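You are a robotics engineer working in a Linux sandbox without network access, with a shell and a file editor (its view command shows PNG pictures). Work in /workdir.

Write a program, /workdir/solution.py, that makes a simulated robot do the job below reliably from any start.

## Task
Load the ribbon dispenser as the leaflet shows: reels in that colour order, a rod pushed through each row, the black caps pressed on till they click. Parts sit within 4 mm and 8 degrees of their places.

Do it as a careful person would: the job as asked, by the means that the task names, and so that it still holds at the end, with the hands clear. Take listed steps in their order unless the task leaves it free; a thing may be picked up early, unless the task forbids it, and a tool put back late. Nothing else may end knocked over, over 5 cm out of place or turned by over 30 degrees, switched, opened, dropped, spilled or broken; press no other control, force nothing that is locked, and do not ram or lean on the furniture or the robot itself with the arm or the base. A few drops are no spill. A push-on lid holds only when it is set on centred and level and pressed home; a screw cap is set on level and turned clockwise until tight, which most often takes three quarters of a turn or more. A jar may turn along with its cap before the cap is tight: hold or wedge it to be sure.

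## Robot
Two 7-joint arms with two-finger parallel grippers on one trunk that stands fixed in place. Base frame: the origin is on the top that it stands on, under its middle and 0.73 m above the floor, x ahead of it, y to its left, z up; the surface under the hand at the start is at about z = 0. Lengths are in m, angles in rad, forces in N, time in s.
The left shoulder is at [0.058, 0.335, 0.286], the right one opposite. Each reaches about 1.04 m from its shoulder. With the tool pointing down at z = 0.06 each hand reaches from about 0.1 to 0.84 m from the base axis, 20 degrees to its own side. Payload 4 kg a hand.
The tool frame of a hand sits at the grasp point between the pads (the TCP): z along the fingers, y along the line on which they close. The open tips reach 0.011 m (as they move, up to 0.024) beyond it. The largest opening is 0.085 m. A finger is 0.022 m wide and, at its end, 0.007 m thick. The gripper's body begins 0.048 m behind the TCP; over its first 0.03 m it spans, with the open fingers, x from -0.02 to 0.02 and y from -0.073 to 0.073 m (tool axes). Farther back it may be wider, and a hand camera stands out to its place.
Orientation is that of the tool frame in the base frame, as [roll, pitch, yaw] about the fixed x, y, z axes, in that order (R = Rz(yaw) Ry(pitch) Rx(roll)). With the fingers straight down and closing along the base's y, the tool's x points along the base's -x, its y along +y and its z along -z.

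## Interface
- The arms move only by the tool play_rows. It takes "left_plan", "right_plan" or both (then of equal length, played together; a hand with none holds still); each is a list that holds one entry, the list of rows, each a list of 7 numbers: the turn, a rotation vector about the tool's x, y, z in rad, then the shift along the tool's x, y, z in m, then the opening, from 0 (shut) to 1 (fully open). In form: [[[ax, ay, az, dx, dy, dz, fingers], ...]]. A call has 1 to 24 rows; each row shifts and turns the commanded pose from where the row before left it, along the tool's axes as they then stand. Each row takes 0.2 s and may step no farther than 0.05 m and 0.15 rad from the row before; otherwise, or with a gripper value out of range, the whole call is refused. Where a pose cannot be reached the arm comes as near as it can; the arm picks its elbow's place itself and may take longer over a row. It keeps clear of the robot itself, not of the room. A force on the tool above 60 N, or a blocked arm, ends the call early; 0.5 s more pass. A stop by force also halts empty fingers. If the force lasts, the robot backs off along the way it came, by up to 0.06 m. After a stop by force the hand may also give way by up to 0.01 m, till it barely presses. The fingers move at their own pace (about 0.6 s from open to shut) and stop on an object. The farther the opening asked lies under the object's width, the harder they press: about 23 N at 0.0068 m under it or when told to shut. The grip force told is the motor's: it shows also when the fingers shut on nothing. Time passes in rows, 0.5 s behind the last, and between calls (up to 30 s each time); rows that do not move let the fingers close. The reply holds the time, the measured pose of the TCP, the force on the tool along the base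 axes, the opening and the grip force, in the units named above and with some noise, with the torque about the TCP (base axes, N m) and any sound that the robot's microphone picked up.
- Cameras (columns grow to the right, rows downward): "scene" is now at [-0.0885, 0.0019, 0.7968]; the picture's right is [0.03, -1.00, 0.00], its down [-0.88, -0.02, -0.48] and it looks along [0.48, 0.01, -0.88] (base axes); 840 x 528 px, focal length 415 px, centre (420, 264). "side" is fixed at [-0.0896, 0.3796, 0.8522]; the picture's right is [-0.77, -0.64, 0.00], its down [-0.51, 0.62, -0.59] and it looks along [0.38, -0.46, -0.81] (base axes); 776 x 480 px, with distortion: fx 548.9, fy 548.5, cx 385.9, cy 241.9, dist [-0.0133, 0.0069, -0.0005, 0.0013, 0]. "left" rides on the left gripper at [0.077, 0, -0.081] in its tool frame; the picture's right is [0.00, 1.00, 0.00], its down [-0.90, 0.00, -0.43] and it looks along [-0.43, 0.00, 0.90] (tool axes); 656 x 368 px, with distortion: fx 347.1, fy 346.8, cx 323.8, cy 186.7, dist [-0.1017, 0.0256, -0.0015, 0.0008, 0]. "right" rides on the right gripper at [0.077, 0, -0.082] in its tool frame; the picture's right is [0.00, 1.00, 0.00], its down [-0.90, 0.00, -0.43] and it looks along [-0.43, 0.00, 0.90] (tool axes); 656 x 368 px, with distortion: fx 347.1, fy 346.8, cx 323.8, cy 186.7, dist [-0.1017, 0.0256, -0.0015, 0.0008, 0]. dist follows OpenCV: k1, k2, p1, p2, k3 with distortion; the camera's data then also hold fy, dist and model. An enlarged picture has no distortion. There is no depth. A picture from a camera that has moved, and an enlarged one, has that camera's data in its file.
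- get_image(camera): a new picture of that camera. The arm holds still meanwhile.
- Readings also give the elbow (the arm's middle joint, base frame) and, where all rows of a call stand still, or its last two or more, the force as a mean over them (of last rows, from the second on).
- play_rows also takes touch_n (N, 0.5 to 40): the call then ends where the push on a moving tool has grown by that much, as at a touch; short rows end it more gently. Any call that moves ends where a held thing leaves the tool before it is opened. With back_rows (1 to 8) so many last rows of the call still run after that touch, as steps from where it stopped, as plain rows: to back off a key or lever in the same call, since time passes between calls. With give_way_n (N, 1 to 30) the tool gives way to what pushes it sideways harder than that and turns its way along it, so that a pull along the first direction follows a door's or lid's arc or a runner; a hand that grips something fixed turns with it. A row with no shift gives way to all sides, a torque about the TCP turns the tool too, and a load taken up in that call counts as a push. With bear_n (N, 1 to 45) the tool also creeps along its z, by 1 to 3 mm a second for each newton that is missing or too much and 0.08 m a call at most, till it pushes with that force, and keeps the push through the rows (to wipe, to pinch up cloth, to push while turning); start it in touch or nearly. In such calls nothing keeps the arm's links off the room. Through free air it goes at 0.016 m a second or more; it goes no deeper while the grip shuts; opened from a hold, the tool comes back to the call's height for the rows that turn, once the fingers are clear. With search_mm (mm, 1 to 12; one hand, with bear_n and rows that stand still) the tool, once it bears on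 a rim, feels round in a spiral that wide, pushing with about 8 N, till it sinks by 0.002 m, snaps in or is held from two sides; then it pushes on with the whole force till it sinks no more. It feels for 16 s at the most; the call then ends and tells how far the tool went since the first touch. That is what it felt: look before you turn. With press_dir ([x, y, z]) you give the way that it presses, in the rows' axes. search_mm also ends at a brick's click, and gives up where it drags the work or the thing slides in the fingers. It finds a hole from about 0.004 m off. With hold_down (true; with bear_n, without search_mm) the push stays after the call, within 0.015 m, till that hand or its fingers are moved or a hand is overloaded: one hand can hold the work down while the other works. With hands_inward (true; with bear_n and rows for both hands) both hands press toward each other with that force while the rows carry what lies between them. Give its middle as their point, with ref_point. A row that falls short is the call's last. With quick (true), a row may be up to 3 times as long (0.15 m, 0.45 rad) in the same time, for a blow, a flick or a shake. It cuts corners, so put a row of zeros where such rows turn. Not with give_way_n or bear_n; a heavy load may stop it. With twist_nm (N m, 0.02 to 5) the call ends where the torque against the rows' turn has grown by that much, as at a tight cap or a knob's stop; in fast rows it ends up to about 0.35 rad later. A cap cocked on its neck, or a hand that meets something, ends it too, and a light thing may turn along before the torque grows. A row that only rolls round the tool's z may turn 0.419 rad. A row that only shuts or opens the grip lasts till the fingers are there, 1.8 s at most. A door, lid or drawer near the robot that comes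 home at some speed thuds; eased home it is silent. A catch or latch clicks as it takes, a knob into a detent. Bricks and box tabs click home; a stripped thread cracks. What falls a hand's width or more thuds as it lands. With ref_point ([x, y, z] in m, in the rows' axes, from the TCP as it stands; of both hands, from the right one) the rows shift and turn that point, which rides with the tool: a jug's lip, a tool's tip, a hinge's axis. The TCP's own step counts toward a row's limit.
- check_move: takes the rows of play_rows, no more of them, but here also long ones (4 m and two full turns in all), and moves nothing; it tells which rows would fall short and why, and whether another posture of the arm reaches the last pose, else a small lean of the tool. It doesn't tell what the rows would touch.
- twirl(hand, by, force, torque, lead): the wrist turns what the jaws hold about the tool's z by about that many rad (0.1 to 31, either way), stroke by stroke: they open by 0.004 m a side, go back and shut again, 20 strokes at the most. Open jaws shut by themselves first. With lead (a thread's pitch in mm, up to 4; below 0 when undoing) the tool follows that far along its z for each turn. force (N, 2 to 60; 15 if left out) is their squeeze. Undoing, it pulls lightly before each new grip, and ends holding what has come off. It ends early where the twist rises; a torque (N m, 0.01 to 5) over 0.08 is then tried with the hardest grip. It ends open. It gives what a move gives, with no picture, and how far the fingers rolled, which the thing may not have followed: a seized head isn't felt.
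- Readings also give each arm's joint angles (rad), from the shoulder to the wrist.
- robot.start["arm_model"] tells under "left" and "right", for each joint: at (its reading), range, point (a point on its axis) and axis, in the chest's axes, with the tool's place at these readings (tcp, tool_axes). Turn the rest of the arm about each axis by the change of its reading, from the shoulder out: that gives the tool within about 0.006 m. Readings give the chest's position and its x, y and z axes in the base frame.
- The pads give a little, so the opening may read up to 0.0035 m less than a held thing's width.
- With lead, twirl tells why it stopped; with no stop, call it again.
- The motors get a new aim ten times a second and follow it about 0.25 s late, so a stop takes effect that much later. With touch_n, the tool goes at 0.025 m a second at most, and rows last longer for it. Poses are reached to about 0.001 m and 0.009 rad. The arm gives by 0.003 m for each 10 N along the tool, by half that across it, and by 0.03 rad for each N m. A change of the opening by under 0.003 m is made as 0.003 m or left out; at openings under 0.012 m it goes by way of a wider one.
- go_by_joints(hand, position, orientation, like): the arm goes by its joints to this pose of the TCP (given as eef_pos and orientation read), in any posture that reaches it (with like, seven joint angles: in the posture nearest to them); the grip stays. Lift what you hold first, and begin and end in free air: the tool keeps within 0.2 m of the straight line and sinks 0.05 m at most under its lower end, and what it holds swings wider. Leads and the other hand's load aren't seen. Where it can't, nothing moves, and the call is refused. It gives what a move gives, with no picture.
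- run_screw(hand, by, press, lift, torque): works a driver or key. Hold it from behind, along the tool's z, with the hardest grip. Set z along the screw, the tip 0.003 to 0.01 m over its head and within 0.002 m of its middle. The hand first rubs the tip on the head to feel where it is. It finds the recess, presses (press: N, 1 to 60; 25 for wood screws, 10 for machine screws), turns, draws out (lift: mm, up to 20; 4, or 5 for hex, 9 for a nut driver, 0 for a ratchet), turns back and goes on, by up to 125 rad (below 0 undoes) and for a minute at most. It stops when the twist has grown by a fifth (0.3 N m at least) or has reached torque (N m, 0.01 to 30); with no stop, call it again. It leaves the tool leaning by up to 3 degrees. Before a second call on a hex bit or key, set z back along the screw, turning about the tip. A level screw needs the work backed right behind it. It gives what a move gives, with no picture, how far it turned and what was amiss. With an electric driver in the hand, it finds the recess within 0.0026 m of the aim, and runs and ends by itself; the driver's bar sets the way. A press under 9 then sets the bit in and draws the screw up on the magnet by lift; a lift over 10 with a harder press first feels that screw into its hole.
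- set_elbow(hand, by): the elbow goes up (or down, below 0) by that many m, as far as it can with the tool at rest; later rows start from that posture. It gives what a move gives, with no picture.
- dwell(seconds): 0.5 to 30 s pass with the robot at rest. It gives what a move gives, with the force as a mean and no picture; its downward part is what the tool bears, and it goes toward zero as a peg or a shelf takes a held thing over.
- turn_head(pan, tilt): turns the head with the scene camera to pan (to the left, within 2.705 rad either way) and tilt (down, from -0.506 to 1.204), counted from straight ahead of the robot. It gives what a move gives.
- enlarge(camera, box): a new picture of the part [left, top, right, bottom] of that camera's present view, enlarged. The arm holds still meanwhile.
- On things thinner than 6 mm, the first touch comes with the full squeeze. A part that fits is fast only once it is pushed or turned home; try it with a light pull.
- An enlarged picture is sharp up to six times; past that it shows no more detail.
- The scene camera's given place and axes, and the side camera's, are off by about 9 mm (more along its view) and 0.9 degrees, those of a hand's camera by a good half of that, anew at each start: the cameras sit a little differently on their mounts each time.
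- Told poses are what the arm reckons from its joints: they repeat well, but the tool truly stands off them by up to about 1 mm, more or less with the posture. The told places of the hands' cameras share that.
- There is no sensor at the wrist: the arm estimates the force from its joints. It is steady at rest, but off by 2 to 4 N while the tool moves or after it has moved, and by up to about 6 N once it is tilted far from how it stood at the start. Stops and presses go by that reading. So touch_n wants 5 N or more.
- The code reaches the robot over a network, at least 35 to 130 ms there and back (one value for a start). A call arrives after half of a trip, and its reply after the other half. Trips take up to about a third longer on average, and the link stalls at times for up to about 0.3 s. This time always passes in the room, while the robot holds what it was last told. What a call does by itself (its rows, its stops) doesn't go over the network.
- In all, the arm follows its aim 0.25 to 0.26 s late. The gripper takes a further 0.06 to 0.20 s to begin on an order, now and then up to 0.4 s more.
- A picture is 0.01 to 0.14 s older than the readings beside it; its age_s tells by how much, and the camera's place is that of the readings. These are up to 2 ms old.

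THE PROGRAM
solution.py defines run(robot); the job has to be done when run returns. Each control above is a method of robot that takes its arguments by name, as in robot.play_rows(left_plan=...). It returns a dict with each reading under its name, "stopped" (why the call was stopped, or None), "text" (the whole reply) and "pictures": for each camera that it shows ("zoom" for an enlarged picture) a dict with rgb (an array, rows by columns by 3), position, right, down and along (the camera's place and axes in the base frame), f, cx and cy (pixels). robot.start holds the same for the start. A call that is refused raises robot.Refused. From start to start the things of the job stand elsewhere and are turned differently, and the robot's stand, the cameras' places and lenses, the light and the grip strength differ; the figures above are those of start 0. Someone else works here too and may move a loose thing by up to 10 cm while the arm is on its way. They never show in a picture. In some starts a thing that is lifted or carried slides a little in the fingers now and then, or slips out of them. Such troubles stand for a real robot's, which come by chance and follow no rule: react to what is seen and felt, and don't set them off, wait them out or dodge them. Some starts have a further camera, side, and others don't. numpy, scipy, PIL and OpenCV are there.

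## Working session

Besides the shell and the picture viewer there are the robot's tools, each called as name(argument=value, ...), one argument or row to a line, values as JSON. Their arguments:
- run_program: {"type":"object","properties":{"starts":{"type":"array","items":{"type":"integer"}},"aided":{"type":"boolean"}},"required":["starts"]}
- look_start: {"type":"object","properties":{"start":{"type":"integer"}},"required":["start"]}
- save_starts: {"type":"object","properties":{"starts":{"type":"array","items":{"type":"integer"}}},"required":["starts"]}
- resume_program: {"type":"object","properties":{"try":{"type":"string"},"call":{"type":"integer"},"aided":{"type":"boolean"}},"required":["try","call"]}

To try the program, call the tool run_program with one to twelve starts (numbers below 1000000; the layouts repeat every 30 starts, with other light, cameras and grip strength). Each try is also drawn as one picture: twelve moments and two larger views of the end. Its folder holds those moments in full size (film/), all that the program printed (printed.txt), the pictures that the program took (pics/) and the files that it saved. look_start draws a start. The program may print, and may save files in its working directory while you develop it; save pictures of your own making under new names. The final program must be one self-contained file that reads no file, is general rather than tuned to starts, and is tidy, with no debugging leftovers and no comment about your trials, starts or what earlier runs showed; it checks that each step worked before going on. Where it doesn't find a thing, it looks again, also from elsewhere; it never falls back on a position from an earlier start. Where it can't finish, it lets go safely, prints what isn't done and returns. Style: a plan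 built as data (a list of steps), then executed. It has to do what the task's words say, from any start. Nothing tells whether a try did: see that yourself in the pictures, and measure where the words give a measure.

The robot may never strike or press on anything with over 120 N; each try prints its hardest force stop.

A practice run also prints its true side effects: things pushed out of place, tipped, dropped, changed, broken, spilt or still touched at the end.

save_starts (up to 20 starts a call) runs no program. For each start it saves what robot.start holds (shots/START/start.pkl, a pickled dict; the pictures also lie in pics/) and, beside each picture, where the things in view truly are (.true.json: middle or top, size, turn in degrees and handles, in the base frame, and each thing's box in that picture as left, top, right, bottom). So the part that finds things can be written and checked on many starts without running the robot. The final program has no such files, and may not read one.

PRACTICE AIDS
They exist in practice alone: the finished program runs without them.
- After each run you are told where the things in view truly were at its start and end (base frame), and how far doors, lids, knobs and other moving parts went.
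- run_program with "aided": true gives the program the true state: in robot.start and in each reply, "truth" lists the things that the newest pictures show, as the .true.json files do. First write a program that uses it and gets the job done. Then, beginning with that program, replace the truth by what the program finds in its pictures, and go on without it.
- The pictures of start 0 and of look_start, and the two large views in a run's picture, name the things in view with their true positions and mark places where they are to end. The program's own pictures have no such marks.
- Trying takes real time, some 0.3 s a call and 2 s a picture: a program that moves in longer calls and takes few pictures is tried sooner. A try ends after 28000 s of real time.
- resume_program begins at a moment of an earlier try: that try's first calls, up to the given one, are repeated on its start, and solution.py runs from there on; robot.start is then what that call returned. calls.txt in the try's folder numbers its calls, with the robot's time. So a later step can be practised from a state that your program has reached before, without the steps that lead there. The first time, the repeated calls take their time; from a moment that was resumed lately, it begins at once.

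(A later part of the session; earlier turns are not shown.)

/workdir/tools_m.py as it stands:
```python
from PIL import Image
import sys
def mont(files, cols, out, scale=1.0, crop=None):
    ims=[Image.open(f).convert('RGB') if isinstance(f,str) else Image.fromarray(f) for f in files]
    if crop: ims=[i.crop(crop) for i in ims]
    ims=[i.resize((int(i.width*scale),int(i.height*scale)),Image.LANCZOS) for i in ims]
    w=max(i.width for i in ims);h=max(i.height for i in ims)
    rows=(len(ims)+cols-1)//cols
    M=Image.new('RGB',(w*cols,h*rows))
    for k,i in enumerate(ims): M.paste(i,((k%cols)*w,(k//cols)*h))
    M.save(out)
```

View /workdir/v/a.png

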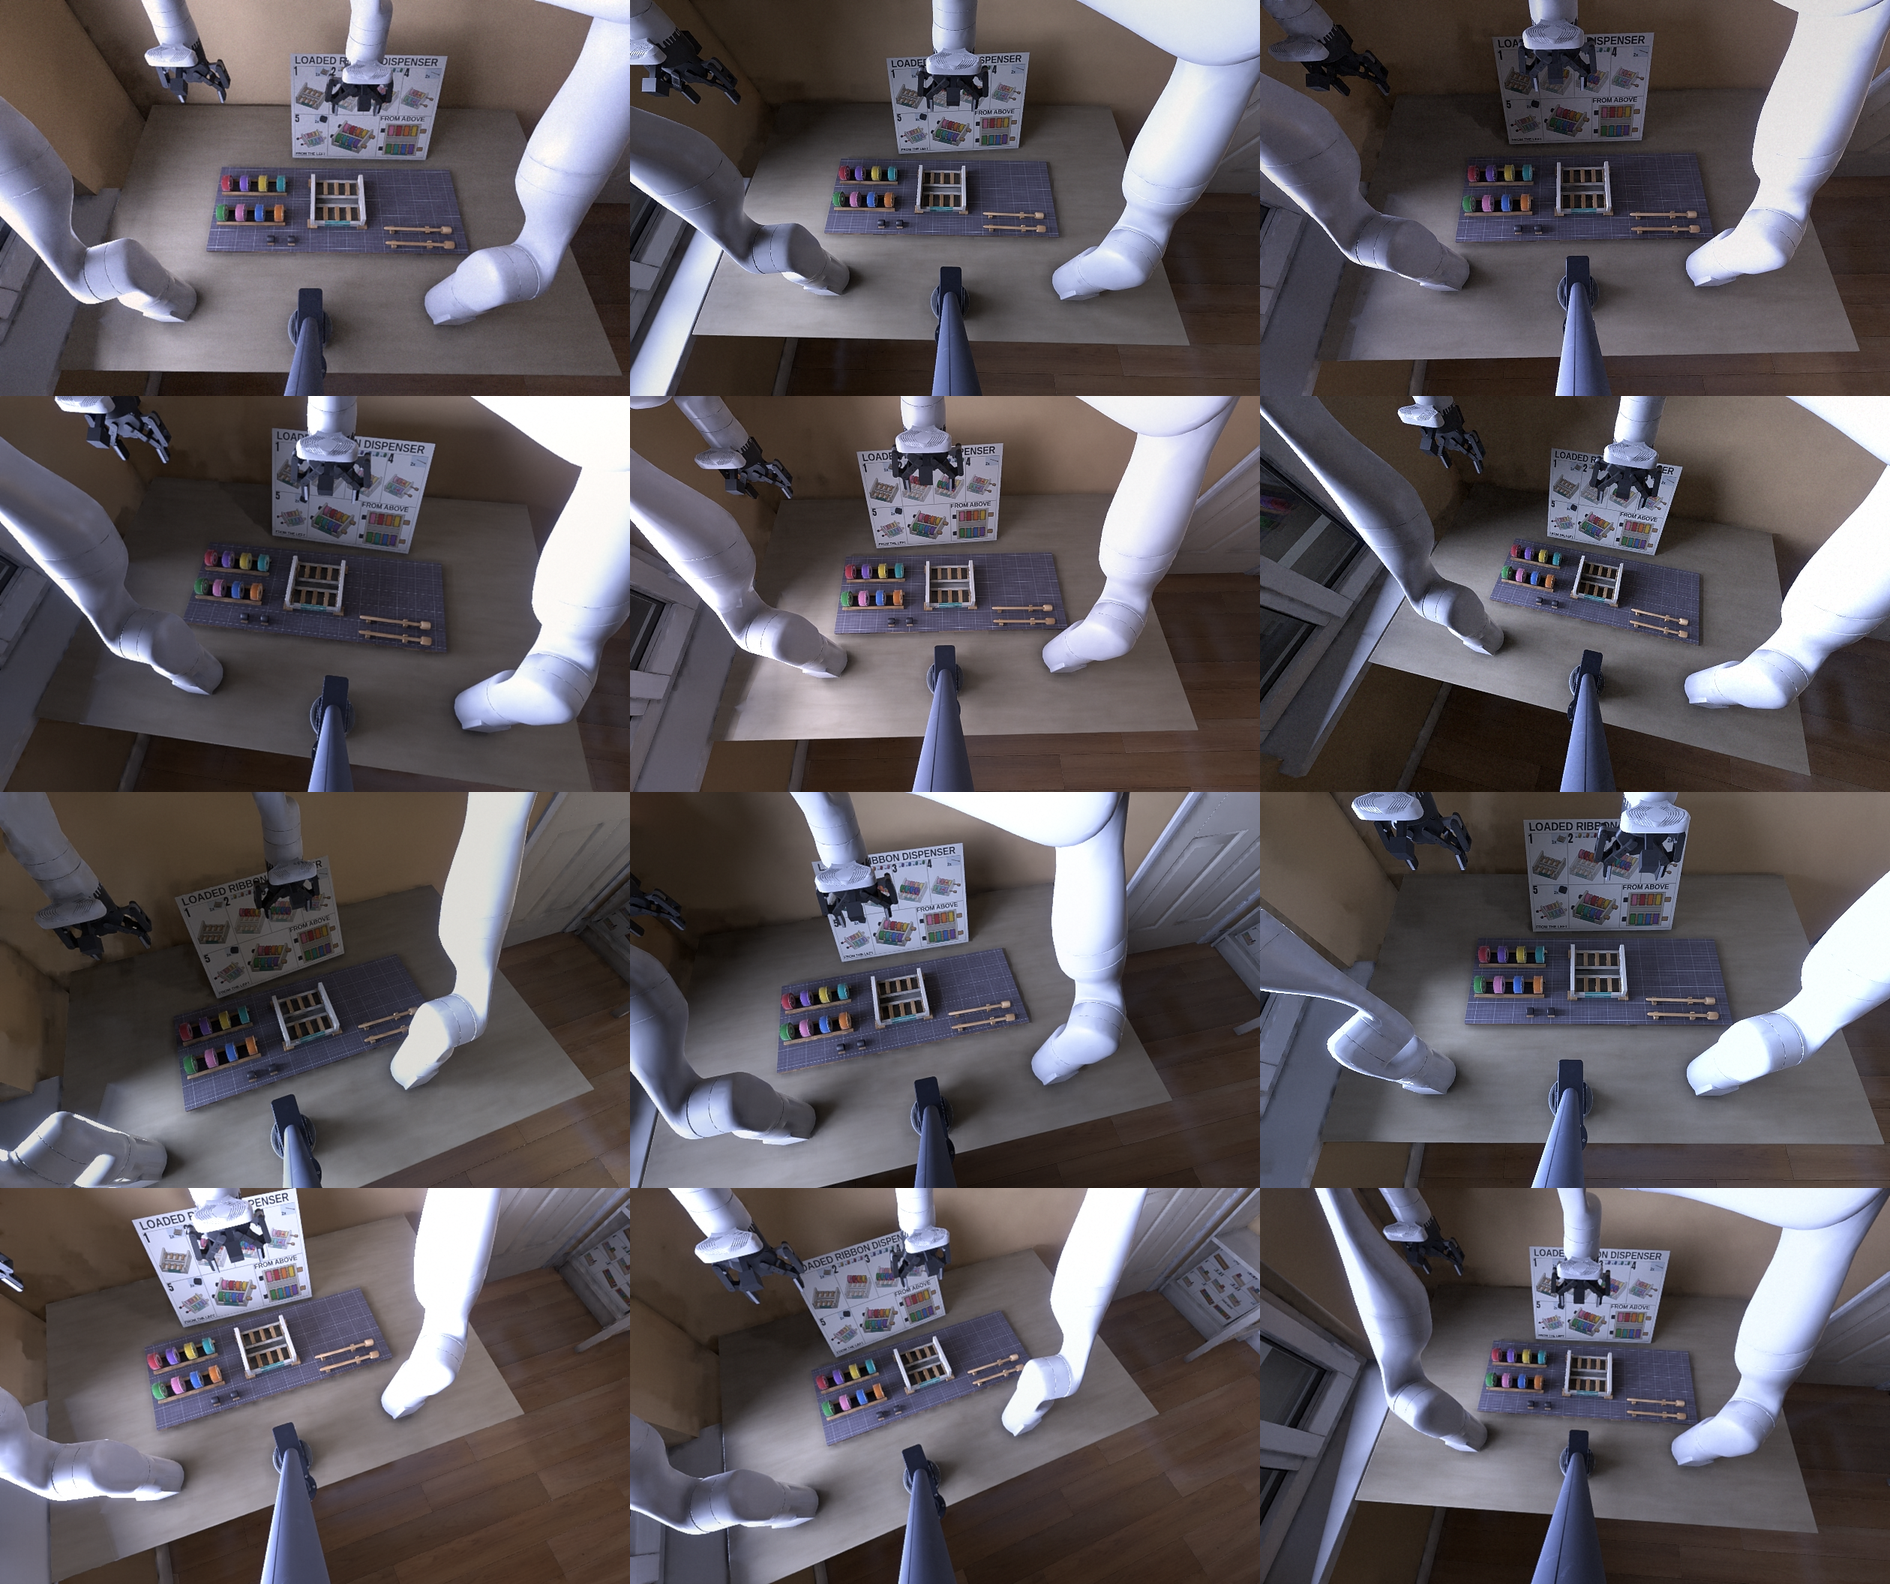

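```bash
cd /workdir; python3 - <<'E'
import json,pickle,numpy as np
for s in range(30):
    T={}
    t=json.load(open(f'/workdir/shots/{s}/pics/000_scene.true.json'))['things']
    d=pickle.load(open(f'/workdir/shots/{s}/start.pkl','rb'))
    D=[x for x in t if x['name']=='ribbon dispenser'][0]
    B=[x for x in t if x['name']=='ribbon work board'][0]
    L=[x for x in t if x['name']=='ribbon leaflet'][0]
    c=np.array(D['centre'])
    rel=lambda x: tuple(np.round((np.array(x['centre'])-c)[:2]*1000).astype(int).tolist())
    print(s,len(d['pictures']),D['centre'],D['yaw'],'B',rel(B),B['yaw'],'L',rel(L),L['yaw'],'caps',sorted(rel(x) for x in t if 'cap' in x['name']),'rods',sorted((rel(x),x['yaw']) for x in t if 'rod' in x['name']), ''.join(n[:2]+' ' for _,n in sorted((rel(x),x['name']) for x in t if 'reel' in x['name'])), min(rel(x) for x in t if 'reel' in x['name']))
    am=d['arm_model']
    print('      ',d['left_eef_pos'],d['left_orientation'],d['right_eef_pos'],d['right_orientation'],am['left']['point'][0],am['right']['point'][0],d['chest position'], d['pictures']['scene']['position'], round(d['pictures']['scene']['f']), d['pictures']['left']['f'],d['pictures']['left']['rgb'].shape)
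E
```

```text
0 4 [0.335, -0.07, 0.036] -90.0 B (-10, 0) -90.0 L (264, -76) -90.0 caps [(-113, 124), (-113, 179)] rods [((-124, -218), -157.0), ((-82, -217), -157.0)] or bl pi gr te ye pu re  (-43, 160)
       [0.4768, 0.2604, 0.2767] [-3.14, -0.001, -3.142] [0.4486, -0.1003, 0.2674] [-3.142, 0.0, -3.14] [0.06, 0.33, -0.1283] [0.06, -0.33, -0.1283] [0.0, 0.0002, 0.286] [-0.0885  0.0019  0.7968] 415 347.1 (368, 656, 3)
1 4 [0.335, 0.03, 0.036] -90.0 B (-10, 0) -90.0 L (264, -47) -86.0 caps [(-113, 124), (-113, 179)] rods [((-124, -218), -157.0), ((-82, -218), -157.0)] or bl pi gr te ye pu re  (-43, 160)
       [0.3825, 0.5339, 0.3523] [3.141, 0.0, 3.14] [0.3758, 0.0024, 0.3427] [3.142, 0.0, -3.142] [0.06, 0.33, -0.1283] [0.06, -0.33, -0.1283] [-0.0001, -0.0001, 0.2858] [-0.0905  0.0015  0.795 ] 374 347.1 (368, 656, 3)
2 4 [0.285, -0.02, 0.036] -90.0 B (-10, 0) -90.0 L (273, 20) -89.0 caps [(-113, 124), (-113, 179)] rods [((-124, -218), -157.0), ((-82, -218), -157.0)] or bl pi gr te ye pu re  (-43, 160)
       [0.4237, 0.4784, 0.2793] [-3.142, 0.0, -3.14] [0.3751, 0.0309, 0.3324] [3.14, 0.002, -3.141] [0.06, 0.33, -0.1283] [0.06, -0.33, -0.1283] [0.0, 0.0002, 0.2858] [-0.0939 -0.0008  0.7921] 395 347.1 (368, 656, 3)
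3 4 [0.335, 0.08, 0.036] -90.0 B (-10, 0) -90.0 L (261, -52) -93.0 caps [(-113, 124), (-113, 179)] rods [((-124, -218), -157.0), ((-82, -218), -157.0)] or bl pi gr te ye pu re  (-43, 160)
       [0.4338, 0.4573, 0.3467] [3.142, 0.0, 3.142] [0.3731, 0.0504, 0.3351] [-3.142, 0.0, -3.142] [0.06, 0.33, -0.1283] [0.06, -0.33, -0.1283] [0.0001, -0.0, 0.286] [-0.0916  0.0096  0.7947] 425 347.1 (368, 656, 3)
4 4 [0.285, -0.02, 0.036] -90.0 B (-10, 0) -90.0 L (269, 46) -87.0 caps [(-113, 124), (-113, 179)] rods [((-124, -218), -157.0), ((-82, -218), -157.0)] or bl pi gr te ye pu re  (-43, 160)
       [0.4451, 0.4444, 0.2661] [3.14, 0.002, -3.141] [0.3752, 0.026, 0.3481] [3.142, 0.002, -3.14] [0.06, 0.33, -0.1283] [0.06, -0.33, -0.1283] [-0.0, -0.0, 0.2859] [-0.0942 -0.0015  0.792 ] 365 347.1 (368, 656, 3)
5 4 [0.335, 0.03, 0.036] -90.0 B (-10, 0) -90.0 L (266, 25) -89.0 caps [(-113, 124), (-113, 179)] rods [((-124, -218), -157.0), ((-82, -217), -157.0)] or bl pi gr te ye pu re  (-43, 160)
       [0.4335, 0.4465, 0.3274] [-3.141, 0.0, 3.141] [0.3764, 0.0134, 0.3493] [3.14, 0.0, 3.142] [0.06, 0.33, -0.1283] [0.06, -0.33, -0.1283] [-0.0001, -0.0001, 0.2859] [-0.0944  0.0162  0.7935] 323 347.1 (368, 656, 3)
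6 4 [0.285, -0.12, 0.036] -90.0 B (-10, 0) -90.0 L (262, 24) -85.0 caps [(-113, 124), (-113, 179)] rods [((-124, -218), -157.0), ((-82, -218), -157.0)] or bl pi gr te ye pu re  (-43, 160)
       [0.4032, 0.2206, 0.3173] [-3.14, 0.0, -3.14] [0.4399, -0.1338, 0.2758] [3.141, 0.0, -3.142] [0.06, 0.33, -0.1283] [0.06, -0.33, -0.1283] [-0.0001, -0.0001, 0.2857] [-0.0896 -0.0239  0.7995] 420 347.1 (368, 656, 3)
7 4 [0.335, 0.03, 0.036] -90.0 B (-10, 0) -90.0 L (276, -43) -91.0 caps [(-113, 124), (-113, 179)] rods [((-124, -218), -157.0), ((-82, -217), -157.0)] or bl pi gr te ye pu re  (-43, 160)
       [0.5052, 0.5401, 0.2675] [3.138, -0.003, 3.136] [0.3708, 0.0596, 0.3327] [-3.14, -0.002, 3.142] [0.06, 0.33, -0.1283] [0.06, -0.33, -0.1283] [0.0002, 0.0002, 0.2859] [-0.0899 -0.015   0.797 ] 400 347.1 (368, 656, 3)
8 4 [0.335, -0.07, 0.036] -90.0 B (-10, 0) -90.0 L (255, -18) -89.0 caps [(-113, 124), (-113, 179)] rods [((-124, -218), -157.0), ((-82, -217), -157.0)] or bl pi gr te ye pu re  (-43, 160)
       [0.3848, 0.2518, 0.3625] [3.141, 0.0, -3.14] [0.358, -0.1152, 0.3641] [-3.141, 0.0, 3.141] [0.06, 0.33, -0.1283] [0.06, -0.33, -0.1283] [-0.0, 0.0001, 0.2857] [-9.210e-02  3.000e-04  7.936e-01] 427 347.1 (368, 656, 3)
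9 4 [0.335, -0.02, 0.036] -90.0 B (-10, 0) -90.0 L (249, 15) -92.0 caps [(-113, 124), (-113, 179)] rods [((-124, -218), -157.0), ((-82, -218), -157.0)] or bl pi gr te ye pu re  (-43, 160)
       [0.4414, 0.4454, 0.3418] [3.138, 0.002, -3.14] [0.376, -0.0174, 0.3283] [3.14, 0.0, -3.142] [0.06, 0.33, -0.1283] [0.06, -0.33, -0.1283] [-0.0, -0.0001, 0.2858] [-0.1028 -0.02    0.788 ] 390 347.1 (368, 656, 3)
10 4 [0.335, -0.12, 0.036] -90.0 B (-10, 0) -90.0 L (263, 63) -85.0 caps [(-113, 124), (-113, 179)] rods [((-124, -218), -157.0), ((-82, -218), -157.0)] or bl pi gr te ye pu re  (-43, 160)
       [0.4333, 0.152, 0.3625] [3.141, 0.002, 3.14] [0.4261, -0.1718, 0.2915] [-3.141, -0.002, 3.141] [0.06, 0.33, -0.1283] [0.06, -0.33, -0.1283] [0.0001, -0.0002, 0.2858] [-0.0976 -0.0247  0.793 ] 361 347.1 (368, 656, 3)
11 4 [0.285, -0.02, 0.036] -90.0 B (-10, 0) -90.0 L (247, -9) -89.0 caps [(-113, 124), (-113, 179)] rods [((-124, -218), -157.0), ((-82, -218), -157.0)] or bl pi gr te ye pu re  (-43, 160)
       [0.4778, 0.4155, 0.2587] [3.142, 0.0, -3.141] [0.3752, 0.0175, 0.2695] [3.141, 0.0, -3.138] [0.06, 0.33, -0.1283] [0.06, -0.33, -0.1283] [-0.0002, 0.0, 0.2859] [-0.0947  0.0046  0.7918] 341 347.1 (368, 656, 3)
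12 4 [0.285, -0.02, 0.036] -90.0 B (-10, 0) -90.0 L (241, 2) -91.0 caps [(-113, 124), (-113, 179)] rods [((-124, -218), -157.0), ((-82, -218), -157.0)] or bl pi gr te ye pu re  (-43, 160)
       [0.4083, 0.3585, 0.3625] [3.141, 0.0, 3.141] [0.3743, -0.0371, 0.3549] [-3.142, 0.0, -3.141] [0.06, 0.33, -0.1283] [0.06, -0.33, -0.1283] [0.0, 0.0001, 0.286] [-0.0938 -0.0244  0.7959] 380 347.1 (368, 656, 3)
13 4 [0.335, -0.07, 0.036] -90.0 B (-10, 0) -90.0 L (256, 4) -94.0 caps [(-113, 124), (-113, 179)] rods [((-124, -218), -157.0), ((-82, -217), -157.0)] or bl pi gr te ye pu re  (-43, 160)
       [0.4945, 0.2944, 0.3069] [3.141, 0.0, -3.14] [0.4463, -0.1111, 0.2768] [3.141, 0.0, -3.141] [0.06, 0.33, -0.1283] [0.06, -0.33, -0.1283] [-0.0002, 0.0, 0.2858] [-0.0911  0.0028  0.7946] 314 347.1 (368, 656, 3)
14 4 [0.285, -0.02, 0.036] -90.0 B (-10, 0) -90.0 L (271, 0) -88.0 caps [(-113, 124), (-113, 179)] rods [((-124, -218), -157.0), ((-82, -218), -157.0)] or bl pi gr te ye pu re  (-43, 160)
       [0.4162, 0.3497, 0.304] [-3.14, 0.002, -3.14] [0.3748, 0.0238, 0.2978] [-3.142, 0.0, -3.14] [0.06, 0.33, -0.1283] [0.06, -0.33, -0.1283] [0.0002, 0.0001, 0.2859] [-0.0906  0.0118  0.7959] 321 347.1 (368, 656, 3)
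15 4 [0.335, -0.07, 0.036] -90.0 B (-10, 0) -90.0 L (262, 43) -84.0 caps [(-113, 124), (-113, 179)] rods [((-124, -218), -157.0), ((-82, -217), -157.0)] or bl pi gr te ye pu re  (-43, 160)
       [0.5164, 0.3557, 0.3193] [-3.141, 0.0, -3.14] [0.4396, -0.135, 0.2973] [-3.141, 0.0, 3.142] [0.06, 0.33, -0.1283] [0.06, -0.33, -0.1283] [-0.0001, -0.0001, 0.2858] [-0.09   -0.      0.7955] 399 347.1 (368, 656, 3)
16 4 [0.285, -0.02, 0.036] -90.0 B (-10, 0) -90.0 L (266, -2) -91.0 caps [(-113, 124), (-113, 179)] rods [((-124, -218), -157.0), ((-82, -218), -157.0)] or bl pi gr te ye pu re  (-43, 160)
       [0.3927, 0.4661, 0.3436] [-3.141, 0.0, 3.141] [0.3756, -0.0247, 0.3193] [-3.141, 0.0, -3.14] [0.06, 0.33, -0.1283] [0.06, -0.33, -0.1283] [-0.0001, 0.0002, 0.286] [-0.0986 -0.0176  0.7905] 344 347.1 (368, 656, 3)
17 4 [0.285, -0.02, 0.036] -90.0 B (-10, 0) -90.0 L (268, 79) -90.0 caps [(-113, 124), (-113, 179)] rods [((-124, -218), -157.0), ((-82, -218), -157.0)] or bl pi gr te ye pu re  (-43, 160)
       [0.4142, 0.4361, 0.3341] [3.141, -0.002, 3.141] [0.3757, 0.0253, 0.3122] [3.14, 0.0, 3.142] [0.06, 0.33, -0.1283] [0.06, -0.33, -0.1283] [-0.0, 0.0001, 0.2857] [-0.0945  0.0041  0.7919] 384 347.1 (368, 656, 3)
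18 4 [0.335, -0.07, 0.036] -90.0 B (-10, 0) -90.0 L (251, -26) -93.0 caps [(-113, 124), (-113, 179)] rods [((-124, -218), -157.0), ((-82, -217), -157.0)] or bl pi gr te ye pu re  (-43, 160)
       [0.3992, 0.2275, 0.3203] [-3.141, 0.0, -3.139] [0.4501, -0.0967, 0.2959] [-3.141, 0.0, -3.14] [0.06, 0.33, -0.1283] [0.06, -0.33, -0.1283] [-0.0, 0.0001, 0.2857] [-0.0887  0.0009  0.7966] 425 347.1 (368, 656, 3)
19 4 [0.285, -0.07, 0.036] -90.0 B (-10, 0) -90.0 L (257, -77) -90.0 caps [(-113, 124), (-113, 179)] rods [((-124, -218), -157.0), ((-82, -218), -157.0)] or bl pi gr te ye pu re  (-43, 160)
       [0.4367, 0.323, 0.3087] [-3.142, -0.002, -3.14] [0.3727, -0.0488, 0.2993] [-3.14, 0.0, -3.14] [0.06, 0.33, -0.1283] [0.06, -0.33, -0.1283] [-0.0, -0.0001, 0.2859] [-0.0998  0.0067  0.7881] 408 347.1 (368, 656, 3)
20 4 [0.335, 0.03, 0.036] -90.0 B (-10, 0) -90.0 L (252, 76) -88.0 caps [(-113, 124), (-113, 179)] rods [((-124, -218), -157.0), ((-82, -218), -157.0)] or bl pi gr te ye pu re  (-43, 160)
       [0.422, 0.5574, 0.3496] [-3.141, 0.0, -3.138] [0.3722, 0.0562, 0.2923] [3.142, 0.0, 3.142] [0.06, 0.33, -0.1283] [0.06, -0.33, -0.1283] [0.0002, -0.0, 0.2859] [-0.0902  0.0051  0.7955] 327 347.1 (368, 656, 3)
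21 4 [0.335, 0.03, 0.036] -90.0 B (-10, 0) -90.0 L (247, -68) -91.0 caps [(-113, 124), (-113, 179)] rods [((-124, -218), -157.0), ((-82, -217), -157.0)] or bl pi gr te ye pu re  (-43, 160)
       [0.3594, 0.4664, 0.3671] [3.142, 0.0, -3.14] [0.3754, 0.0201, 0.2805] [3.142, 0.0, 3.141] [0.06, 0.33, -0.1283] [0.06, -0.33, -0.1283] [0.0001, 0.0002, 0.2858] [-0.0907 -0.0011  0.7948] 368 347.1 (368, 656, 3)
22 4 [0.285, -0.02, 0.036] -90.0 B (-10, 0) -90.0 L (242, -61) -89.0 caps [(-113, 124), (-113, 179)] rods [((-124, -218), -157.0), ((-82, -218), -157.0)] or bl pi gr te ye pu re  (-43, 160)
       [0.4158, 0.3507, 0.3352] [3.141, 0.002, -3.14] [0.3743, -0.0386, 0.3152] [3.141, 0.0, -3.141] [0.06, 0.33, -0.1283] [0.06, -0.33, -0.1283] [0.0002, -0.0001, 0.2856] [-0.0839  0.0012  0.8014] 320 347.1 (368, 656, 3)
23 4 [0.335, 0.03, 0.036] -90.0 B (-10, 0) -90.0 L (259, 10) -92.0 caps [(-113, 124), (-113, 179)] rods [((-124, -218), -157.0), ((-82, -218), -157.0)] or bl pi gr te ye pu re  (-43, 160)
       [0.4191, 0.4973, 0.2935] [3.142, 0.0, -3.14] [0.3764, 0.0069, 0.3675] [3.138, 0.002, 3.14] [0.06, 0.33, -0.1283] [0.06, -0.33, -0.1283] [0.0, 0.0001, 0.2859] [-0.0907  0.0029  0.7949] 397 347.1 (368, 656, 3)
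24 4 [0.285, -0.02, 0.036] -90.0 B (-10, 0) -90.0 L (260, -56) -92.0 caps [(-113, 124), (-113, 179)] rods [((-124, -218), -157.0), ((-82, -218), -157.0)] or bl pi gr te ye pu re  (-43, 160)
       [0.4679, 0.499, 0.2737] [-3.141, 0.0, -3.141] [0.3745, -0.0363, 0.3234] [3.141, 0.0, 3.142] [0.06, 0.33, -0.1283] [0.06, -0.33, -0.1283] [-0.0001, 0.0003, 0.2856] [-0.1028 -0.0201  0.788 ] 319 347.1 (368, 656, 3)
25 4 [0.285, -0.07, 0.036] -90.0 B (-10, 0) -90.0 L (253, -76) -86.0 caps [(-113, 124), (-113, 179)] rods [((-124, -218), -157.0), ((-82, -218), -157.0)] or bl pi gr te ye pu re  (-43, 160)
       [0.4476, 0.3086, 0.3052] [-3.14, 0.004, -3.142] [0.3745, -0.0361, 0.3611] [3.142, 0.0, -3.141] [0.06, 0.33, -0.1283] [0.06, -0.33, -0.1283] [-0.0001, 0.0001, 0.2857] [-0.0901 -0.0122  0.7964] 388 347.1 (368, 656, 3)
26 4 [0.335, -0.02, 0.036] -90.0 B (-10, 0) -90.0 L (253, -65) -90.0 caps [(-113, 124), (-113, 179)] rods [((-124, -218), -157.0), ((-82, -217), -157.0)] or bl pi gr te ye pu re  (-43, 160)
       [0.4987, 0.3798, 0.2951] [-3.141, 0.002, -3.141] [0.3762, 0.0076, 0.2634] [3.141, 0.0, 3.141] [0.06, 0.33, -0.1283] [0.06, -0.33, -0.1283] [0.0001, -0.0, 0.2858] [-0.0895 -0.0145  0.7973] 350 347.1 (368, 656, 3)
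27 4 [0.285, -0.07, 0.036] -90.0 B (-10, 0) -90.0 L (261, 13) -93.0 caps [(-113, 124), (-113, 179)] rods [((-124, -218), -157.0), ((-82, -218), -157.0)] or bl pi gr te ye pu re  (-43, 160)
       [0.4837, 0.3988, 0.356] [-3.141, 0.002, -3.14] [0.5355, -0.0937, 0.2774] [-3.141, 0.0, -3.14] [0.06, 0.33, -0.1283] [0.06, -0.33, -0.1283] [0.0, -0.0001, 0.286] [-0.0938 -0.0019  0.7924] 364 347.1 (368, 656, 3)
28 4 [0.335, -0.07, 0.036] -90.0 B (-10, 0) -90.0 L (255, 46) -93.0 caps [(-113, 124), (-113, 179)] rods [((-124, -218), -157.0), ((-82, -217), -157.0)] or bl pi gr te ye pu re  (-43, 160)
       [0.4919, 0.3888, 0.258] [3.141, 0.0, 3.141] [0.4463, -0.1098, 0.2729] [-3.14, -0.002, -3.14] [0.06, 0.33, -0.1283] [0.06, -0.33, -0.1283] [-0.0001, -0.0, 0.2858] [-8.290e-02 -1.000e-04  8.024e-01] 320 347.1 (368, 656, 3)
29 4 [0.285, -0.02, 0.036] -90.0 B (-10, 0) -90.0 L (269, -35) -88.0 caps [(-113, 124), (-113, 179)] rods [((-124, -218), -157.0), ((-82, -218), -157.0)] or bl pi gr te ye pu re  (-43, 160)
       [0.4423, 0.5156, 0.2593] [3.142, 0.0, 3.142] [0.3758, -0.0174, 0.3365] [3.142, 0.0, -3.141] [0.06, 0.33, -0.1283] [0.06, -0.33, -0.1283] [-0.0001, 0.0002, 0.2859] [-0.1038 -0.0227  0.7881] 338 347.1 (368, 656, 3)
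```

```bash
cd /workdir; cat > lib0.py <<'E'
import numpy as np, pickle, time
from scipy.spatial.transform import Rotation as Rot
DOWN = np.array([[-1.,0,0],[0,1,0],[0,0,-1]])
def Rz(a): return Rot.from_rotvec([0,0,a]).as_matrix()
def Ry(a): return Rot.from_rotvec([0,a,0]).as_matrix()
def Rx(a): return Rot.from_rotvec([a,0,0]).as_matrix()
class Bot:
    def __init__(s, robot):
        s.r=robot; s.last=robot.start
        s.grip={h:min(1,robot.start[h+'_width']/0.085) for h in('left','right')}
        s.n=0
    def pose(s,h):
        return np.array(s.last[h+'_eef_pos']), Rot.from_euler('xyz',s.last[h+'_orientation']).as_matrix()
    def rows(s,p0,R0,p1,R1,g,step=0.04,astep=0.14):
        rv=Rot.from_matrix(R0.T@R1).as_rotvec()
        n=max(1,int(np.ceil(np.linalg.norm(p1-p0)/step)),int(np.ceil(np.linalg.norm(rv)/astep)))
        out=[];R=R0
        for i in range(n):
            out.append([*map(float,rv/n),*map(float,R.T@(p1-p0)/n),g])
            R=R@Rot.from_rotvec(rv/n).as_matrix()
        return out
    def go(s,h,p,R=None,g=None,step=0.04,**kw):
        p0,R0=s.pose(h)
        if R is None: R=R0
        if g is not None: s.grip[h]=g
        rows=s.rows(p0,R0,np.array(p,float),R,s.grip[h],step)
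        while rows:
            s.last=s.r.play_rows(**{h+'_plan':[rows[:24]]},**kw); rows=rows[24:]
            if s.last['stopped']: print('STOP',s.last['stopped']);break
        p1,R1=s.pose(h)
        print(h,'go',np.round(p,4),'err',np.round((p1-p)*1000,1),np.round(Rot.from_matrix(R1@R.T).as_rotvec(),3),'F',s.last[h+'_wrist_force'],'w',s.last[h+'_width'],'t',s.last['time'],'q',s.last[h+'_joint angles'], list(s.last.get('pictures',{})))
        return s.last
    def save(s,r,name):
        pickle.dump(r,open(name+'.pkl','wb'))
    def pic(s,cam,name):
        r=s.r.get_image(camera=cam); s.save(r,name); return r
    def zoom(s,cam,box,name):
        r=s.r.enlarge(camera=cam,box=[int(b) for b in box]); s.save(r,name); return r
E
cat lib0.py > solution.py; cat >> solution.py <<'E'
def run(robot):
    b=Bot(robot)
    T={}
    for t in robot.start['truth']: T.setdefault(t['name'],[]).append(t)
    D=np.array(T['ribbon dispenser'][0]['centre'])
    r=b.go('right',[0.3,D[1]-0.3,0.25],DOWN)
    print(r['text'])
    r=b.pic('scene','scene')
    print(r['text'])
    box=T['ribbon leaflet'][0]['box']
    r=b.zoom('scene',box,'leaf')
    print(r['text'], {k:v for k,v in r['pictures']['zoom'].items() if k!='rgb'}, r['pictures']['zoom']['rgb'].shape)
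    x0,y0,x1,y1=box
    b.zoom('scene',[x0,y0,(x0+x1)/2,(y0+y1)/2+10],'leaf1')
    b.zoom('scene',[(x0+x1)/2,y0,x1,(y0+y1)/2+10],'leaf2')
    b.zoom('scene',[x0,(y0+y1)/2,(x0+x1)/2+10,y1],'leaf3')
    b.zoom('scene',[(x0+x1)/2-10,(y0+y1)/2,x1,y1],'leaf4')
    bx=T['ribbon dispenser'][0]['box']
    b.zoom('scene',[bx[0]-20,bx[1]-10,bx[2]+20,bx[3]+10],'disp')
    b.go('right',[D[0]+0.0,D[1],0.15],DOWN); b.pic('right','d1')
    b.go('right',[D[0]+0.03,D[1],0.10],DOWN); b.pic('right','d2')
    b.go('right',[D[0],D[1]-0.05,0.10],Rz(np.pi/2)@DOWN); b.pic('right','d3')
    b.go('right',[D[0],D[1]-0.10,0.08],Rz(np.pi/2)@Ry(-0.5)@DOWN); b.pic('right','d4')
    b.go('right',[D[0]-0.1,D[1]-0.22,0.12],DOWN); b.pic('right','r1')
    b.go('right',[D[0]-0.1,D[1]-0.22,0.07],DOWN); b.pic('right','r2')
    b.go('left',[D[0],D[1]+0.24,0.15],DOWN); b.pic('left','k1')
    b.go('left',[D[0]-0.04,D[1]+0.16,0.09],DOWN); b.pic('left','k2')
    b.go('left',[D[0]-0.113,D[1]+0.15,0.07],DOWN); b.pic('left','c1')
    b.go('left',[D[0]-0.113,D[1]+0.15,0.09],Rz(-np.pi/2)@DOWN); b.pic('left','c2')
    b.go('left',[D[0],D[1]+0.05,0.11],Rz(-np.pi/2)@DOWN); b.pic('left','d5')
E
```

```text
(no output)
```

run_program(
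  starts=[0],
  aided=true,
)

```text
start 0: the program crashed; ended at 4 s after 2 calls; force stops 0; side effects: none; picture: runs/003_start0/film.png
truly, at the start (base frame, m): green ribbon reel middle [0.292, 0.246, 0.036], turned 0.0 degrees; teal ribbon reel middle [0.387, 0.09, 0.036], turned 0.0 degrees; blue ribbon reel middle [0.292, 0.142, 0.036], turned 0.0 degrees; purple ribbon reel middle [0.387, 0.194, 0.036], turned 0.0 degrees; wooden rod middle [0.253, -0.287, 0.027], turned -157.0 degrees; pink ribbon reel middle [0.292, 0.194, 0.036], turned 0.0 degrees; red ribbon reel middle [0.387, 0.246, 0.036], turned 0.0 degrees; orange ribbon reel middle [0.292, 0.09, 0.036], turned 0.0 degrees; yellow ribbon reel middle [0.387, 0.142, 0.036], turned 0.0 degrees; wooden rod middle [0.211, -0.288, 0.027], turned -157.0 degrees; black end cap middle [0.222, 0.054, 0.022], turned 0.0 degrees; black end cap middle [0.222, 0.109, 0.022], turned 0.0 degrees; ribbon leaflet middle [0.599, -0.146, 0.133], turned -90.0 degrees; ribbon dispenser middle [0.335, -0.07, 0.036], turned -90.0 degrees; ribbon work board middle [0.325, -0.07, 0.013], turned -90.0 degrees
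truly, at the end (base frame, m): green ribbon reel middle [0.292, 0.246, 0.036], turned 0.0 degrees; teal ribbon reel middle [0.387, 0.09, 0.036], turned 0.0 degrees; blue ribbon reel middle [0.292, 0.142, 0.036], turned 0.0 degrees; purple ribbon reel middle [0.387, 0.194, 0.036], turned 0.0 degrees; wooden rod middle [0.253, -0.287, 0.027], turned -157.0 degrees; pink ribbon reel middle [0.292, 0.194, 0.036], turned 0.0 degrees; red ribbon reel middle [0.387, 0.246, 0.036], turned 0.0 degrees; orange ribbon reel middle [0.292, 0.09, 0.036], turned 0.0 degrees; yellow ribbon reel middle [0.387, 0.142, 0.036], turned 0.0 degrees; wooden rod middle [0.211, -0.288, 0.027], turned -157.0 degrees; black end cap middle [0.222, 0.054, 0.022], turned 0.0 degrees; black end cap middle [0.222, 0.109, 0.022], turned 0.0 degrees; ribbon dispenser middle [0.335, -0.07, 0.036], turned -90.0 degrees; ribbon work board middle [0.325, -0.07, 0.013], turned -90.0 degrees; ribbon leaflet middle [0.599, -0.146, 0.133], turned -90.0 degrees
right go [ 0.3  -0.37  0.25] err [-0.6 -0.3 -0.4] [ 0.002 -0.002  0.002] F [1.5, 0.9, 0.0] w 0.0853 t 3.8 q [-1.52, 0.574, -1.92, 2.114, 0.559, 1.29, 2.513] []
time: 3.8
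left_eef_pos: [0.4769, 0.2602, 0.2767]
left_orientation: [-3.14, -0.001, -3.142]
left_wrist_force: [-0.1, -0.1, 0.6]
left_ft_torque: [-0.08, -0.01, 0.03]
left_width: 0.0853
left_grip_force: 0.1
left_joint angles: [-0.34, 0.389, -0.716, 1.578, 0.262, 1.274, 2.726]
left_elbow: [0.2049, 0.3889, 0.6771]
right_eef_pos: [0.2994, -0.3703, 0.2496]
right_orientation: [3.14, 0.002, -3.14]
right_wrist_force: [1.5, 0.9, 0.0]
right_ft_torque: [-0.14, 0.32, -0.16]
right_width: 0.0853
right_grip_force: 0.0
right_joint angles: [-1.52, 0.574, -1.92, 2.114, 0.559, 1.29, 2.513]
right_elbow: [0.0572, -0.5542, 0.642]
right joints allow a turn about the tool's z of: [6.283, -1.396]
chest position: [0.0, 0.0002, 0.286]
chest axes: [[1.0, -0.0001, 0.0], [0.0001, 1.0, 0.0], [0.0, 0.0, 1.0]]
head pan, tilt: [0.028, 1.068]
taken
Traceback (most recent call last):
  File "solution.py", line 48, in run
    box=T['ribbon leaflet'][0]['box']
        ~~~~~~~~~~~~~~~~~~~~~~^^^^^^^
KeyError: 'box'
```

```bash
cd /workdir; sed -i "s/box=T\['ribbon leaflet'\]\[0\]\['box'\]/box=[387,71,597,213]; print(T)/; s/bx=T\['ribbon dispenser'\]\[0\]\['box'\]/bx=[414,232,488,302]/" solution.py; ls runs runs/*
```

```text
runs:
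003_start0

runs/003_start0:
calls.txt
film
film.png
pics
printed.txt
scene.pkl
solution.py
```

run_program(
  starts=[0],
  aided=true,
)

```text
start 0: the program ran to its end; ended at 26 s after 30 calls; force stops 0; side effects: none; picture: runs/004_start0/film.png
truly, at the start (base frame, m): green ribbon reel middle [0.292, 0.246, 0.036], turned 0.0 degrees; teal ribbon reel middle [0.387, 0.09, 0.036], turned 0.0 degrees; blue ribbon reel middle [0.292, 0.142, 0.036], turned 0.0 degrees; purple ribbon reel middle [0.387, 0.194, 0.036], turned 0.0 degrees; wooden rod middle [0.253, -0.287, 0.027], turned -157.0 degrees; pink ribbon reel middle [0.292, 0.194, 0.036], turned 0.0 degrees; red ribbon reel middle [0.387, 0.246, 0.036], turned 0.0 degrees; orange ribbon reel middle [0.292, 0.09, 0.036], turned 0.0 degrees; yellow ribbon reel middle [0.387, 0.142, 0.036], turned 0.0 degrees; wooden rod middle [0.211, -0.288, 0.027], turned -157.0 degrees; black end cap middle [0.222, 0.054, 0.022], turned 0.0 degrees; black end cap middle [0.222, 0.109, 0.022], turned 0.0 degrees; ribbon leaflet middle [0.599, -0.146, 0.133], turned -90.0 degrees; ribbon dispenser middle [0.335, -0.07, 0.036], turned -90.0 degrees; ribbon work board middle [0.325, -0.07, 0.013], turned -90.0 degrees
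truly, at the end (base frame, m): green ribbon reel middle [0.292, 0.246, 0.036], turned 0.0 degrees; teal ribbon reel middle [0.387, 0.09, 0.036], turned 0.0 degrees; blue ribbon reel middle [0.292, 0.142, 0.036], turned 0.0 degrees; purple ribbon reel middle [0.387, 0.194, 0.036], turned 0.0 degrees; wooden rod middle [0.253, -0.287, 0.027], turned -157.0 degrees; pink ribbon reel middle [0.292, 0.194, 0.036], turned 0.0 degrees; red ribbon reel middle [0.387, 0.246, 0.036], turned 0.0 degrees; orange ribbon reel middle [0.292, 0.09, 0.036], turned 0.0 degrees; yellow ribbon reel middle [0.387, 0.142, 0.036], turned 0.0 degrees; wooden rod middle [0.211, -0.288, 0.027], turned -157.0 degrees; black end cap middle [0.222, 0.054, 0.022], turned 0.0 degrees; black end cap middle [0.222, 0.109, 0.022], turned 0.0 degrees; ribbon dispenser middle [0.335, -0.07, 0.036], turned -90.0 degrees; ribbon work board middle [0.325, -0.07, 0.013], turned -90.0 degrees; ribbon leaflet middle [0.599, -0.146, 0.133], turned -90.0 degrees
'yaw': -90.0, 'tilt': 0, 'foot_top_z': [0.0, 0.265]}], 'ribbon dispenser': [{'name': 'ribbon dispenser', 'centre': [0.335, -0.07, 0.036], 'size': [0.146, 0.14, 0.048], 'yaw': -90.0, 'tilt': 0, 'foot_top_z': [0.012, 0.06]}], 'ribbon work board': [{'name': 'ribbon work board', 'centre': [0.325, -0.07, 0.013], 'size': [0.7, 0.27, 0.026], 'yaw': -90.0, 'tilt': 0, 'foot_top_z': [0.0, 0.026]}]}
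3.72 times; it has an f, cx and cy of its own {'position': array([-0.0885,  0.002 ,  0.7968]), 'right': array([ 0.0273, -0.9996,  0.    ]), 'down': array([-0.8757, -0.0239, -0.4823]), 'along': array([ 0.4821,  0.0132, -0.876 ]), 'f': 1543.7, 'cx': 152.3, 'cy': 717.6, 'age_s': 0.134} (528, 840, 3)
right go [ 0.335 -0.07   0.15 ] err [ 0.8  0.6 -0.4] [-0.002 -0.     0.002] F [1.1, -0.9, 0.1] w 0.0853 t 6.8 q [0.068, 0.588, -0.998, 1.941, 0.609, 0.953, 1.778] []
right go [ 0.365 -0.07   0.1  ] err [-0.6 -0.9 -0.3] [-0.001  0.004  0.002] F [0.9, 0.0, 0.7] w 0.0853 t 7.8 q [0.105, 0.702, -0.895, 1.936, 0.721, 0.866, 1.756] []
right go [ 0.335 -0.12   0.1  ] err [0.9 0.3 0.3] [ 0.005  0.    -0.   ] F [1.1, 1.7, 0.1] w 0.0853 t 10.8 q [-0.175, 0.878, -1.318, 2.105, 1.026, 1.051, 3.019] []
right go [ 0.335 -0.17   0.08 ] err [-0.7 -0.1  0.7] [-0.001 -0.003 -0.007] F [1.7, 1.2, -0.3] w 0.0853 t 12.6 q [-0.759, 1.534, -1.789, 2.386, 1.429, 1.196, 3.058] []
right go [ 0.235 -0.29   0.12 ] err [ 64.1  74.8 -23.8] [ 0.242 -0.234  0.96 ] F [0.4, 1.1, -0.7] w 0.0853 t 15.0 q [-0.833, 0.895, -1.508, 2.524, 1.309, 0.693, 2.47] []
right go [ 0.235 -0.29   0.07 ] err [61.4 70.7 25.1] [ 0.228 -0.219  0.899] F [1.9, 2.3, 0.1] w 0.0853 t 15.8 q [-0.827, 0.867, -1.496, 2.534, 1.312, 0.684, 2.395] []
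left go [0.335 0.17  0.15 ] err [-0.4  0.5  0.4] [ 0.001  0.001 -0.   ] F [-0.3, 0.3, 1.6] w 0.0853 t 17.8 q [-0.061, 0.347, -0.731, 2.129, 0.328, 0.777, 2.264] []
left go [0.295 0.09  0.09 ] err [ 1.2 -0.8  0.6] [ 0.001  0.001 -0.   ] F [1.1, -0.3, 1.5] w 0.0853 t 19.8 q [0.339, 0.51, -0.604, 2.152, 0.496, 0.616, 1.845] []
left go [0.222 0.08  0.07 ] err [0.1 0.7 0.5] [ 0.001 -0.    -0.   ] F [0.6, 0.9, -0.1] w 0.0853 t 21.0 q [0.581, 0.492, -0.536, 2.297, 0.557, 0.475, 1.573] []
left go [0.222 0.08  0.09 ] err [-1.  -0.3 -2. ] [ 0.    -0.002  0.002] F [0.4, 0.9, 0.8] w 0.0853 t 24.9 q [0.257, 0.621, -1.03, 2.269, 0.862, 0.719, 2.8] []
left go [ 0.335 -0.02   0.11 ] err [-0.2 -0.4  0.6] [-0.     0.005  0.003] F [0.6, 1.4, 1.1] w 0.0853 t 26.3 q [0.239, 0.901, -1.154, 1.768, 0.915, 1.122, 3.004] []
```

```bash
cd /workdir; ls runs/004_start0/pics; cat runs/004_start0/calls.txt | cut -c1-200 | head -40; grep -v truth runs/004_start0/printed.txt | tail -20 | cut -c1-300
```

```text
000_left.json
000_left.png
000_right.json
000_right.png
000_scene.json
000_scene.png
000_side.json
000_side.png
002_scene.json
002_scene.png
003_zoom.json
003_zoom.png
004_zoom.json
004_zoom.png
005_zoom.json
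005_zoom.png
006_zoom.json
006_zoom.png
007_zoom.json
007_zoom.png
008_zoom.json
008_zoom.png
010_right.json
010_right.png
012_right.json
012_right.png
015_right.json
015_right.png
017_right.json
017_right.png
019_right.json
019_right.png
021_right.json
021_right.png
024_left.json
024_left.png
026_left.json
026_left.png
029_left.json
029_left.png
031_left.json
031_left.png
034_left.json
034_left.png
1 3.7 s play_rows
2 3.8 s get_image
3 3.9 s enlarge
4 4.0 s enlarge
5 4.0 s enlarge
6 4.1 s enlarge
7 4.2 s enlarge
8 4.3 s enlarge
9 6.8 s play_rows
10 6.8 s get_image
11 7.8 s play_rows
12 7.9 s get_image
13 10.8 s play_rows
14 10.9 s get_image
15 12.6 s play_rows
16 12.6 s get_image
17 15.0 s play_rows
18 15.0 s get_image
19 15.8 s play_rows
20 15.9 s get_image
21 17.8 s play_rows
22 17.9 s get_image
23 19.8 s play_rows
24 19.9 s get_image
25 21.0 s play_rows
26 21.1 s get_image
27 24.9 s play_rows
28 24.9 s get_image
29 26.3 s play_rows
30 26.4 s get_image
right_joint angles: [-1.524, 0.572, -1.92, 2.115, 0.559, 1.288, 2.515]
right_elbow: [0.0572, -0.5542, 0.643]
right joints allow a turn about the tool's z of: [6.283, -1.396]
chest position: [0.0, 0.0002, 0.286]
chest axes: [[1.0, -0.0001, 0.0], [0.0001, 1.0, 0.0], [0.0, 0.0, 1.0]]
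head pan, tilt: [0.028, 1.068]
taken
{'green ribbon reel': [{'name': 'green ribbon reel', 'centre': [0.292, 0.246, 0.036], 'size': [0.048, 0.048, 0.02], 'yaw': 0.0, 'tilt': 90, 'foot_top_z': [0.01, 0.062]}], 'teal ribbon reel': [{'name': 'teal ribbon reel', 'centre': [0.387, 0.09, 0.036], 'size': [0.048, 0.048, 0.02], 'yaw': 0.0, 'tilt
3.72 times; it has an f, cx and cy of its own {'position': array([-0.0885,  0.002 ,  0.7968]), 'right': array([ 0.0273, -0.9996,  0.    ]), 'down': array([-0.8757, -0.0239, -0.4823]), 'along': array([ 0.4821,  0.0132, -0.876 ]), 'f': 1543.7, 'cx': 152.3, 'cy': 717.6, 'age_s': 0.134} (528, 840, 3)
right go [ 0.335 -0.07   0.15 ] err [ 0.8  0.6 -0.4] [-0.002 -0.     0.002] F [1.1, -0.9, 0.1] w 0.0853 t 6.8 q [0.068, 0.588, -0.998, 1.941, 0.609, 0.953, 1.778] []
right go [ 0.365 -0.07   0.1  ] err [-0.6 -0.9 -0.3] [-0.001  0.004  0.002] F [0.9, 0.0, 0.7] w 0.0853 t 7.8 q [0.105, 0.702, -0.895, 1.936, 0.721, 0.866, 1.756] []
right go [ 0.335 -0.12   0.1  ] err [0.9 0.3 0.3] [ 0.005  0.    -0.   ] F [1.1, 1.7, 0.1] w 0.0853 t 10.8 q [-0.175, 0.878, -1.318, 2.105, 1.026, 1.051, 3.019] []
right go [ 0.335 -0.17   0.08 ] err [-0.7 -0.1  0.7] [-0.001 -0.003 -0.007] F [1.7, 1.2, -0.3] w 0.0853 t 12.6 q [-0.759, 1.534, -1.789, 2.386, 1.429, 1.196, 3.058] []
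right go [ 0.235 -0.29   0.12 ] err [ 64.1  74.8 -23.8] [ 0.242 -0.234  0.96 ] F [0.4, 1.1, -0.7] w 0.0853 t 15.0 q [-0.833, 0.895, -1.508, 2.524, 1.309, 0.693, 2.47] []
right go [ 0.235 -0.29   0.07 ] err [61.4 70.7 25.1] [ 0.228 -0.219  0.899] F [1.9, 2.3, 0.1] w 0.0853 t 15.8 q [-0.827, 0.867, -1.496, 2.534, 1.312, 0.684, 2.395] []
left go [0.335 0.17  0.15 ] err [-0.4  0.5  0.4] [ 0.001  0.001 -0.   ] F [-0.3, 0.3, 1.6] w 0.0853 t 17.8 q [-0.061, 0.347, -0.731, 2.129, 0.328, 0.777, 2.264] []
left go [0.295 0.09  0.09 ] err [ 1.2 -0.8  0.6] [ 0.001  0.001 -0.   ] F [1.1, -0.3, 1.5] w 0.0853 t 19.8 q [0.339, 0.51, -0.604, 2.152, 0.496, 0.616, 1.845] []
left go [0.222 0.08  0.07 ] err [0.1 0.7 0.5] [ 0.001 -0.    -0.   ] F [0.6, 0.9, -0.1] w 0.0853 t 21.0 q [0.581, 0.492, -0.536, 2.297, 0.557, 0.475, 1.573] []
left go [0.222 0.08  0.09 ] err [-1.  -0.3 -2. ] [ 0.    -0.002  0.002] F [0.4, 0.9, 0.8] w 0.0853 t 24.9 q [0.257, 0.621, -1.03, 2.269, 0.862, 0.719, 2.8] []
left go [ 0.335 -0.02   0.11 ] err [-0.2 -0.4  0.6] [-0.     0.005  0.003] F [0.6, 1.4, 1.1] w 0.0853 t 26.3 q [0.239, 0.901, -1.154, 1.768, 0.915, 1.122, 3.004] []
```

View /workdir/runs/004_start0/pics/003_zoom.png

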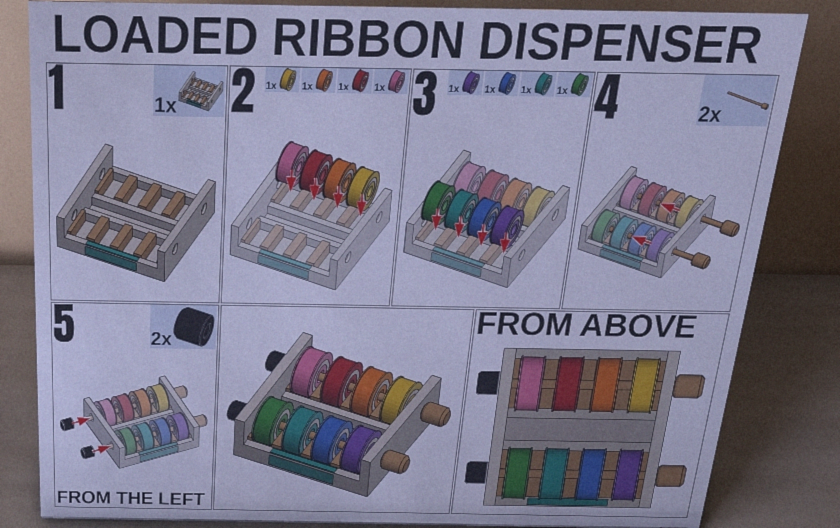

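```bash
cd /workdir; python3 -c "
from tools_m import *
p='runs/004_start0/pics/'
mont([p+f'00{i}_zoom.png' for i in (4,5,6,7)],2,'v/a.png')
mont([p+x+'.png' for x in ('010_right','012_right','015_right','017_right','034_left','008_zoom')],2,'v/b.png',1.3)
mont([p+x+'.png' for x in ('019_right','021_right','024_left','026_left','029_left','031_left')],2,'v/c.png',1.3)
"
```

```text
(no output)
```

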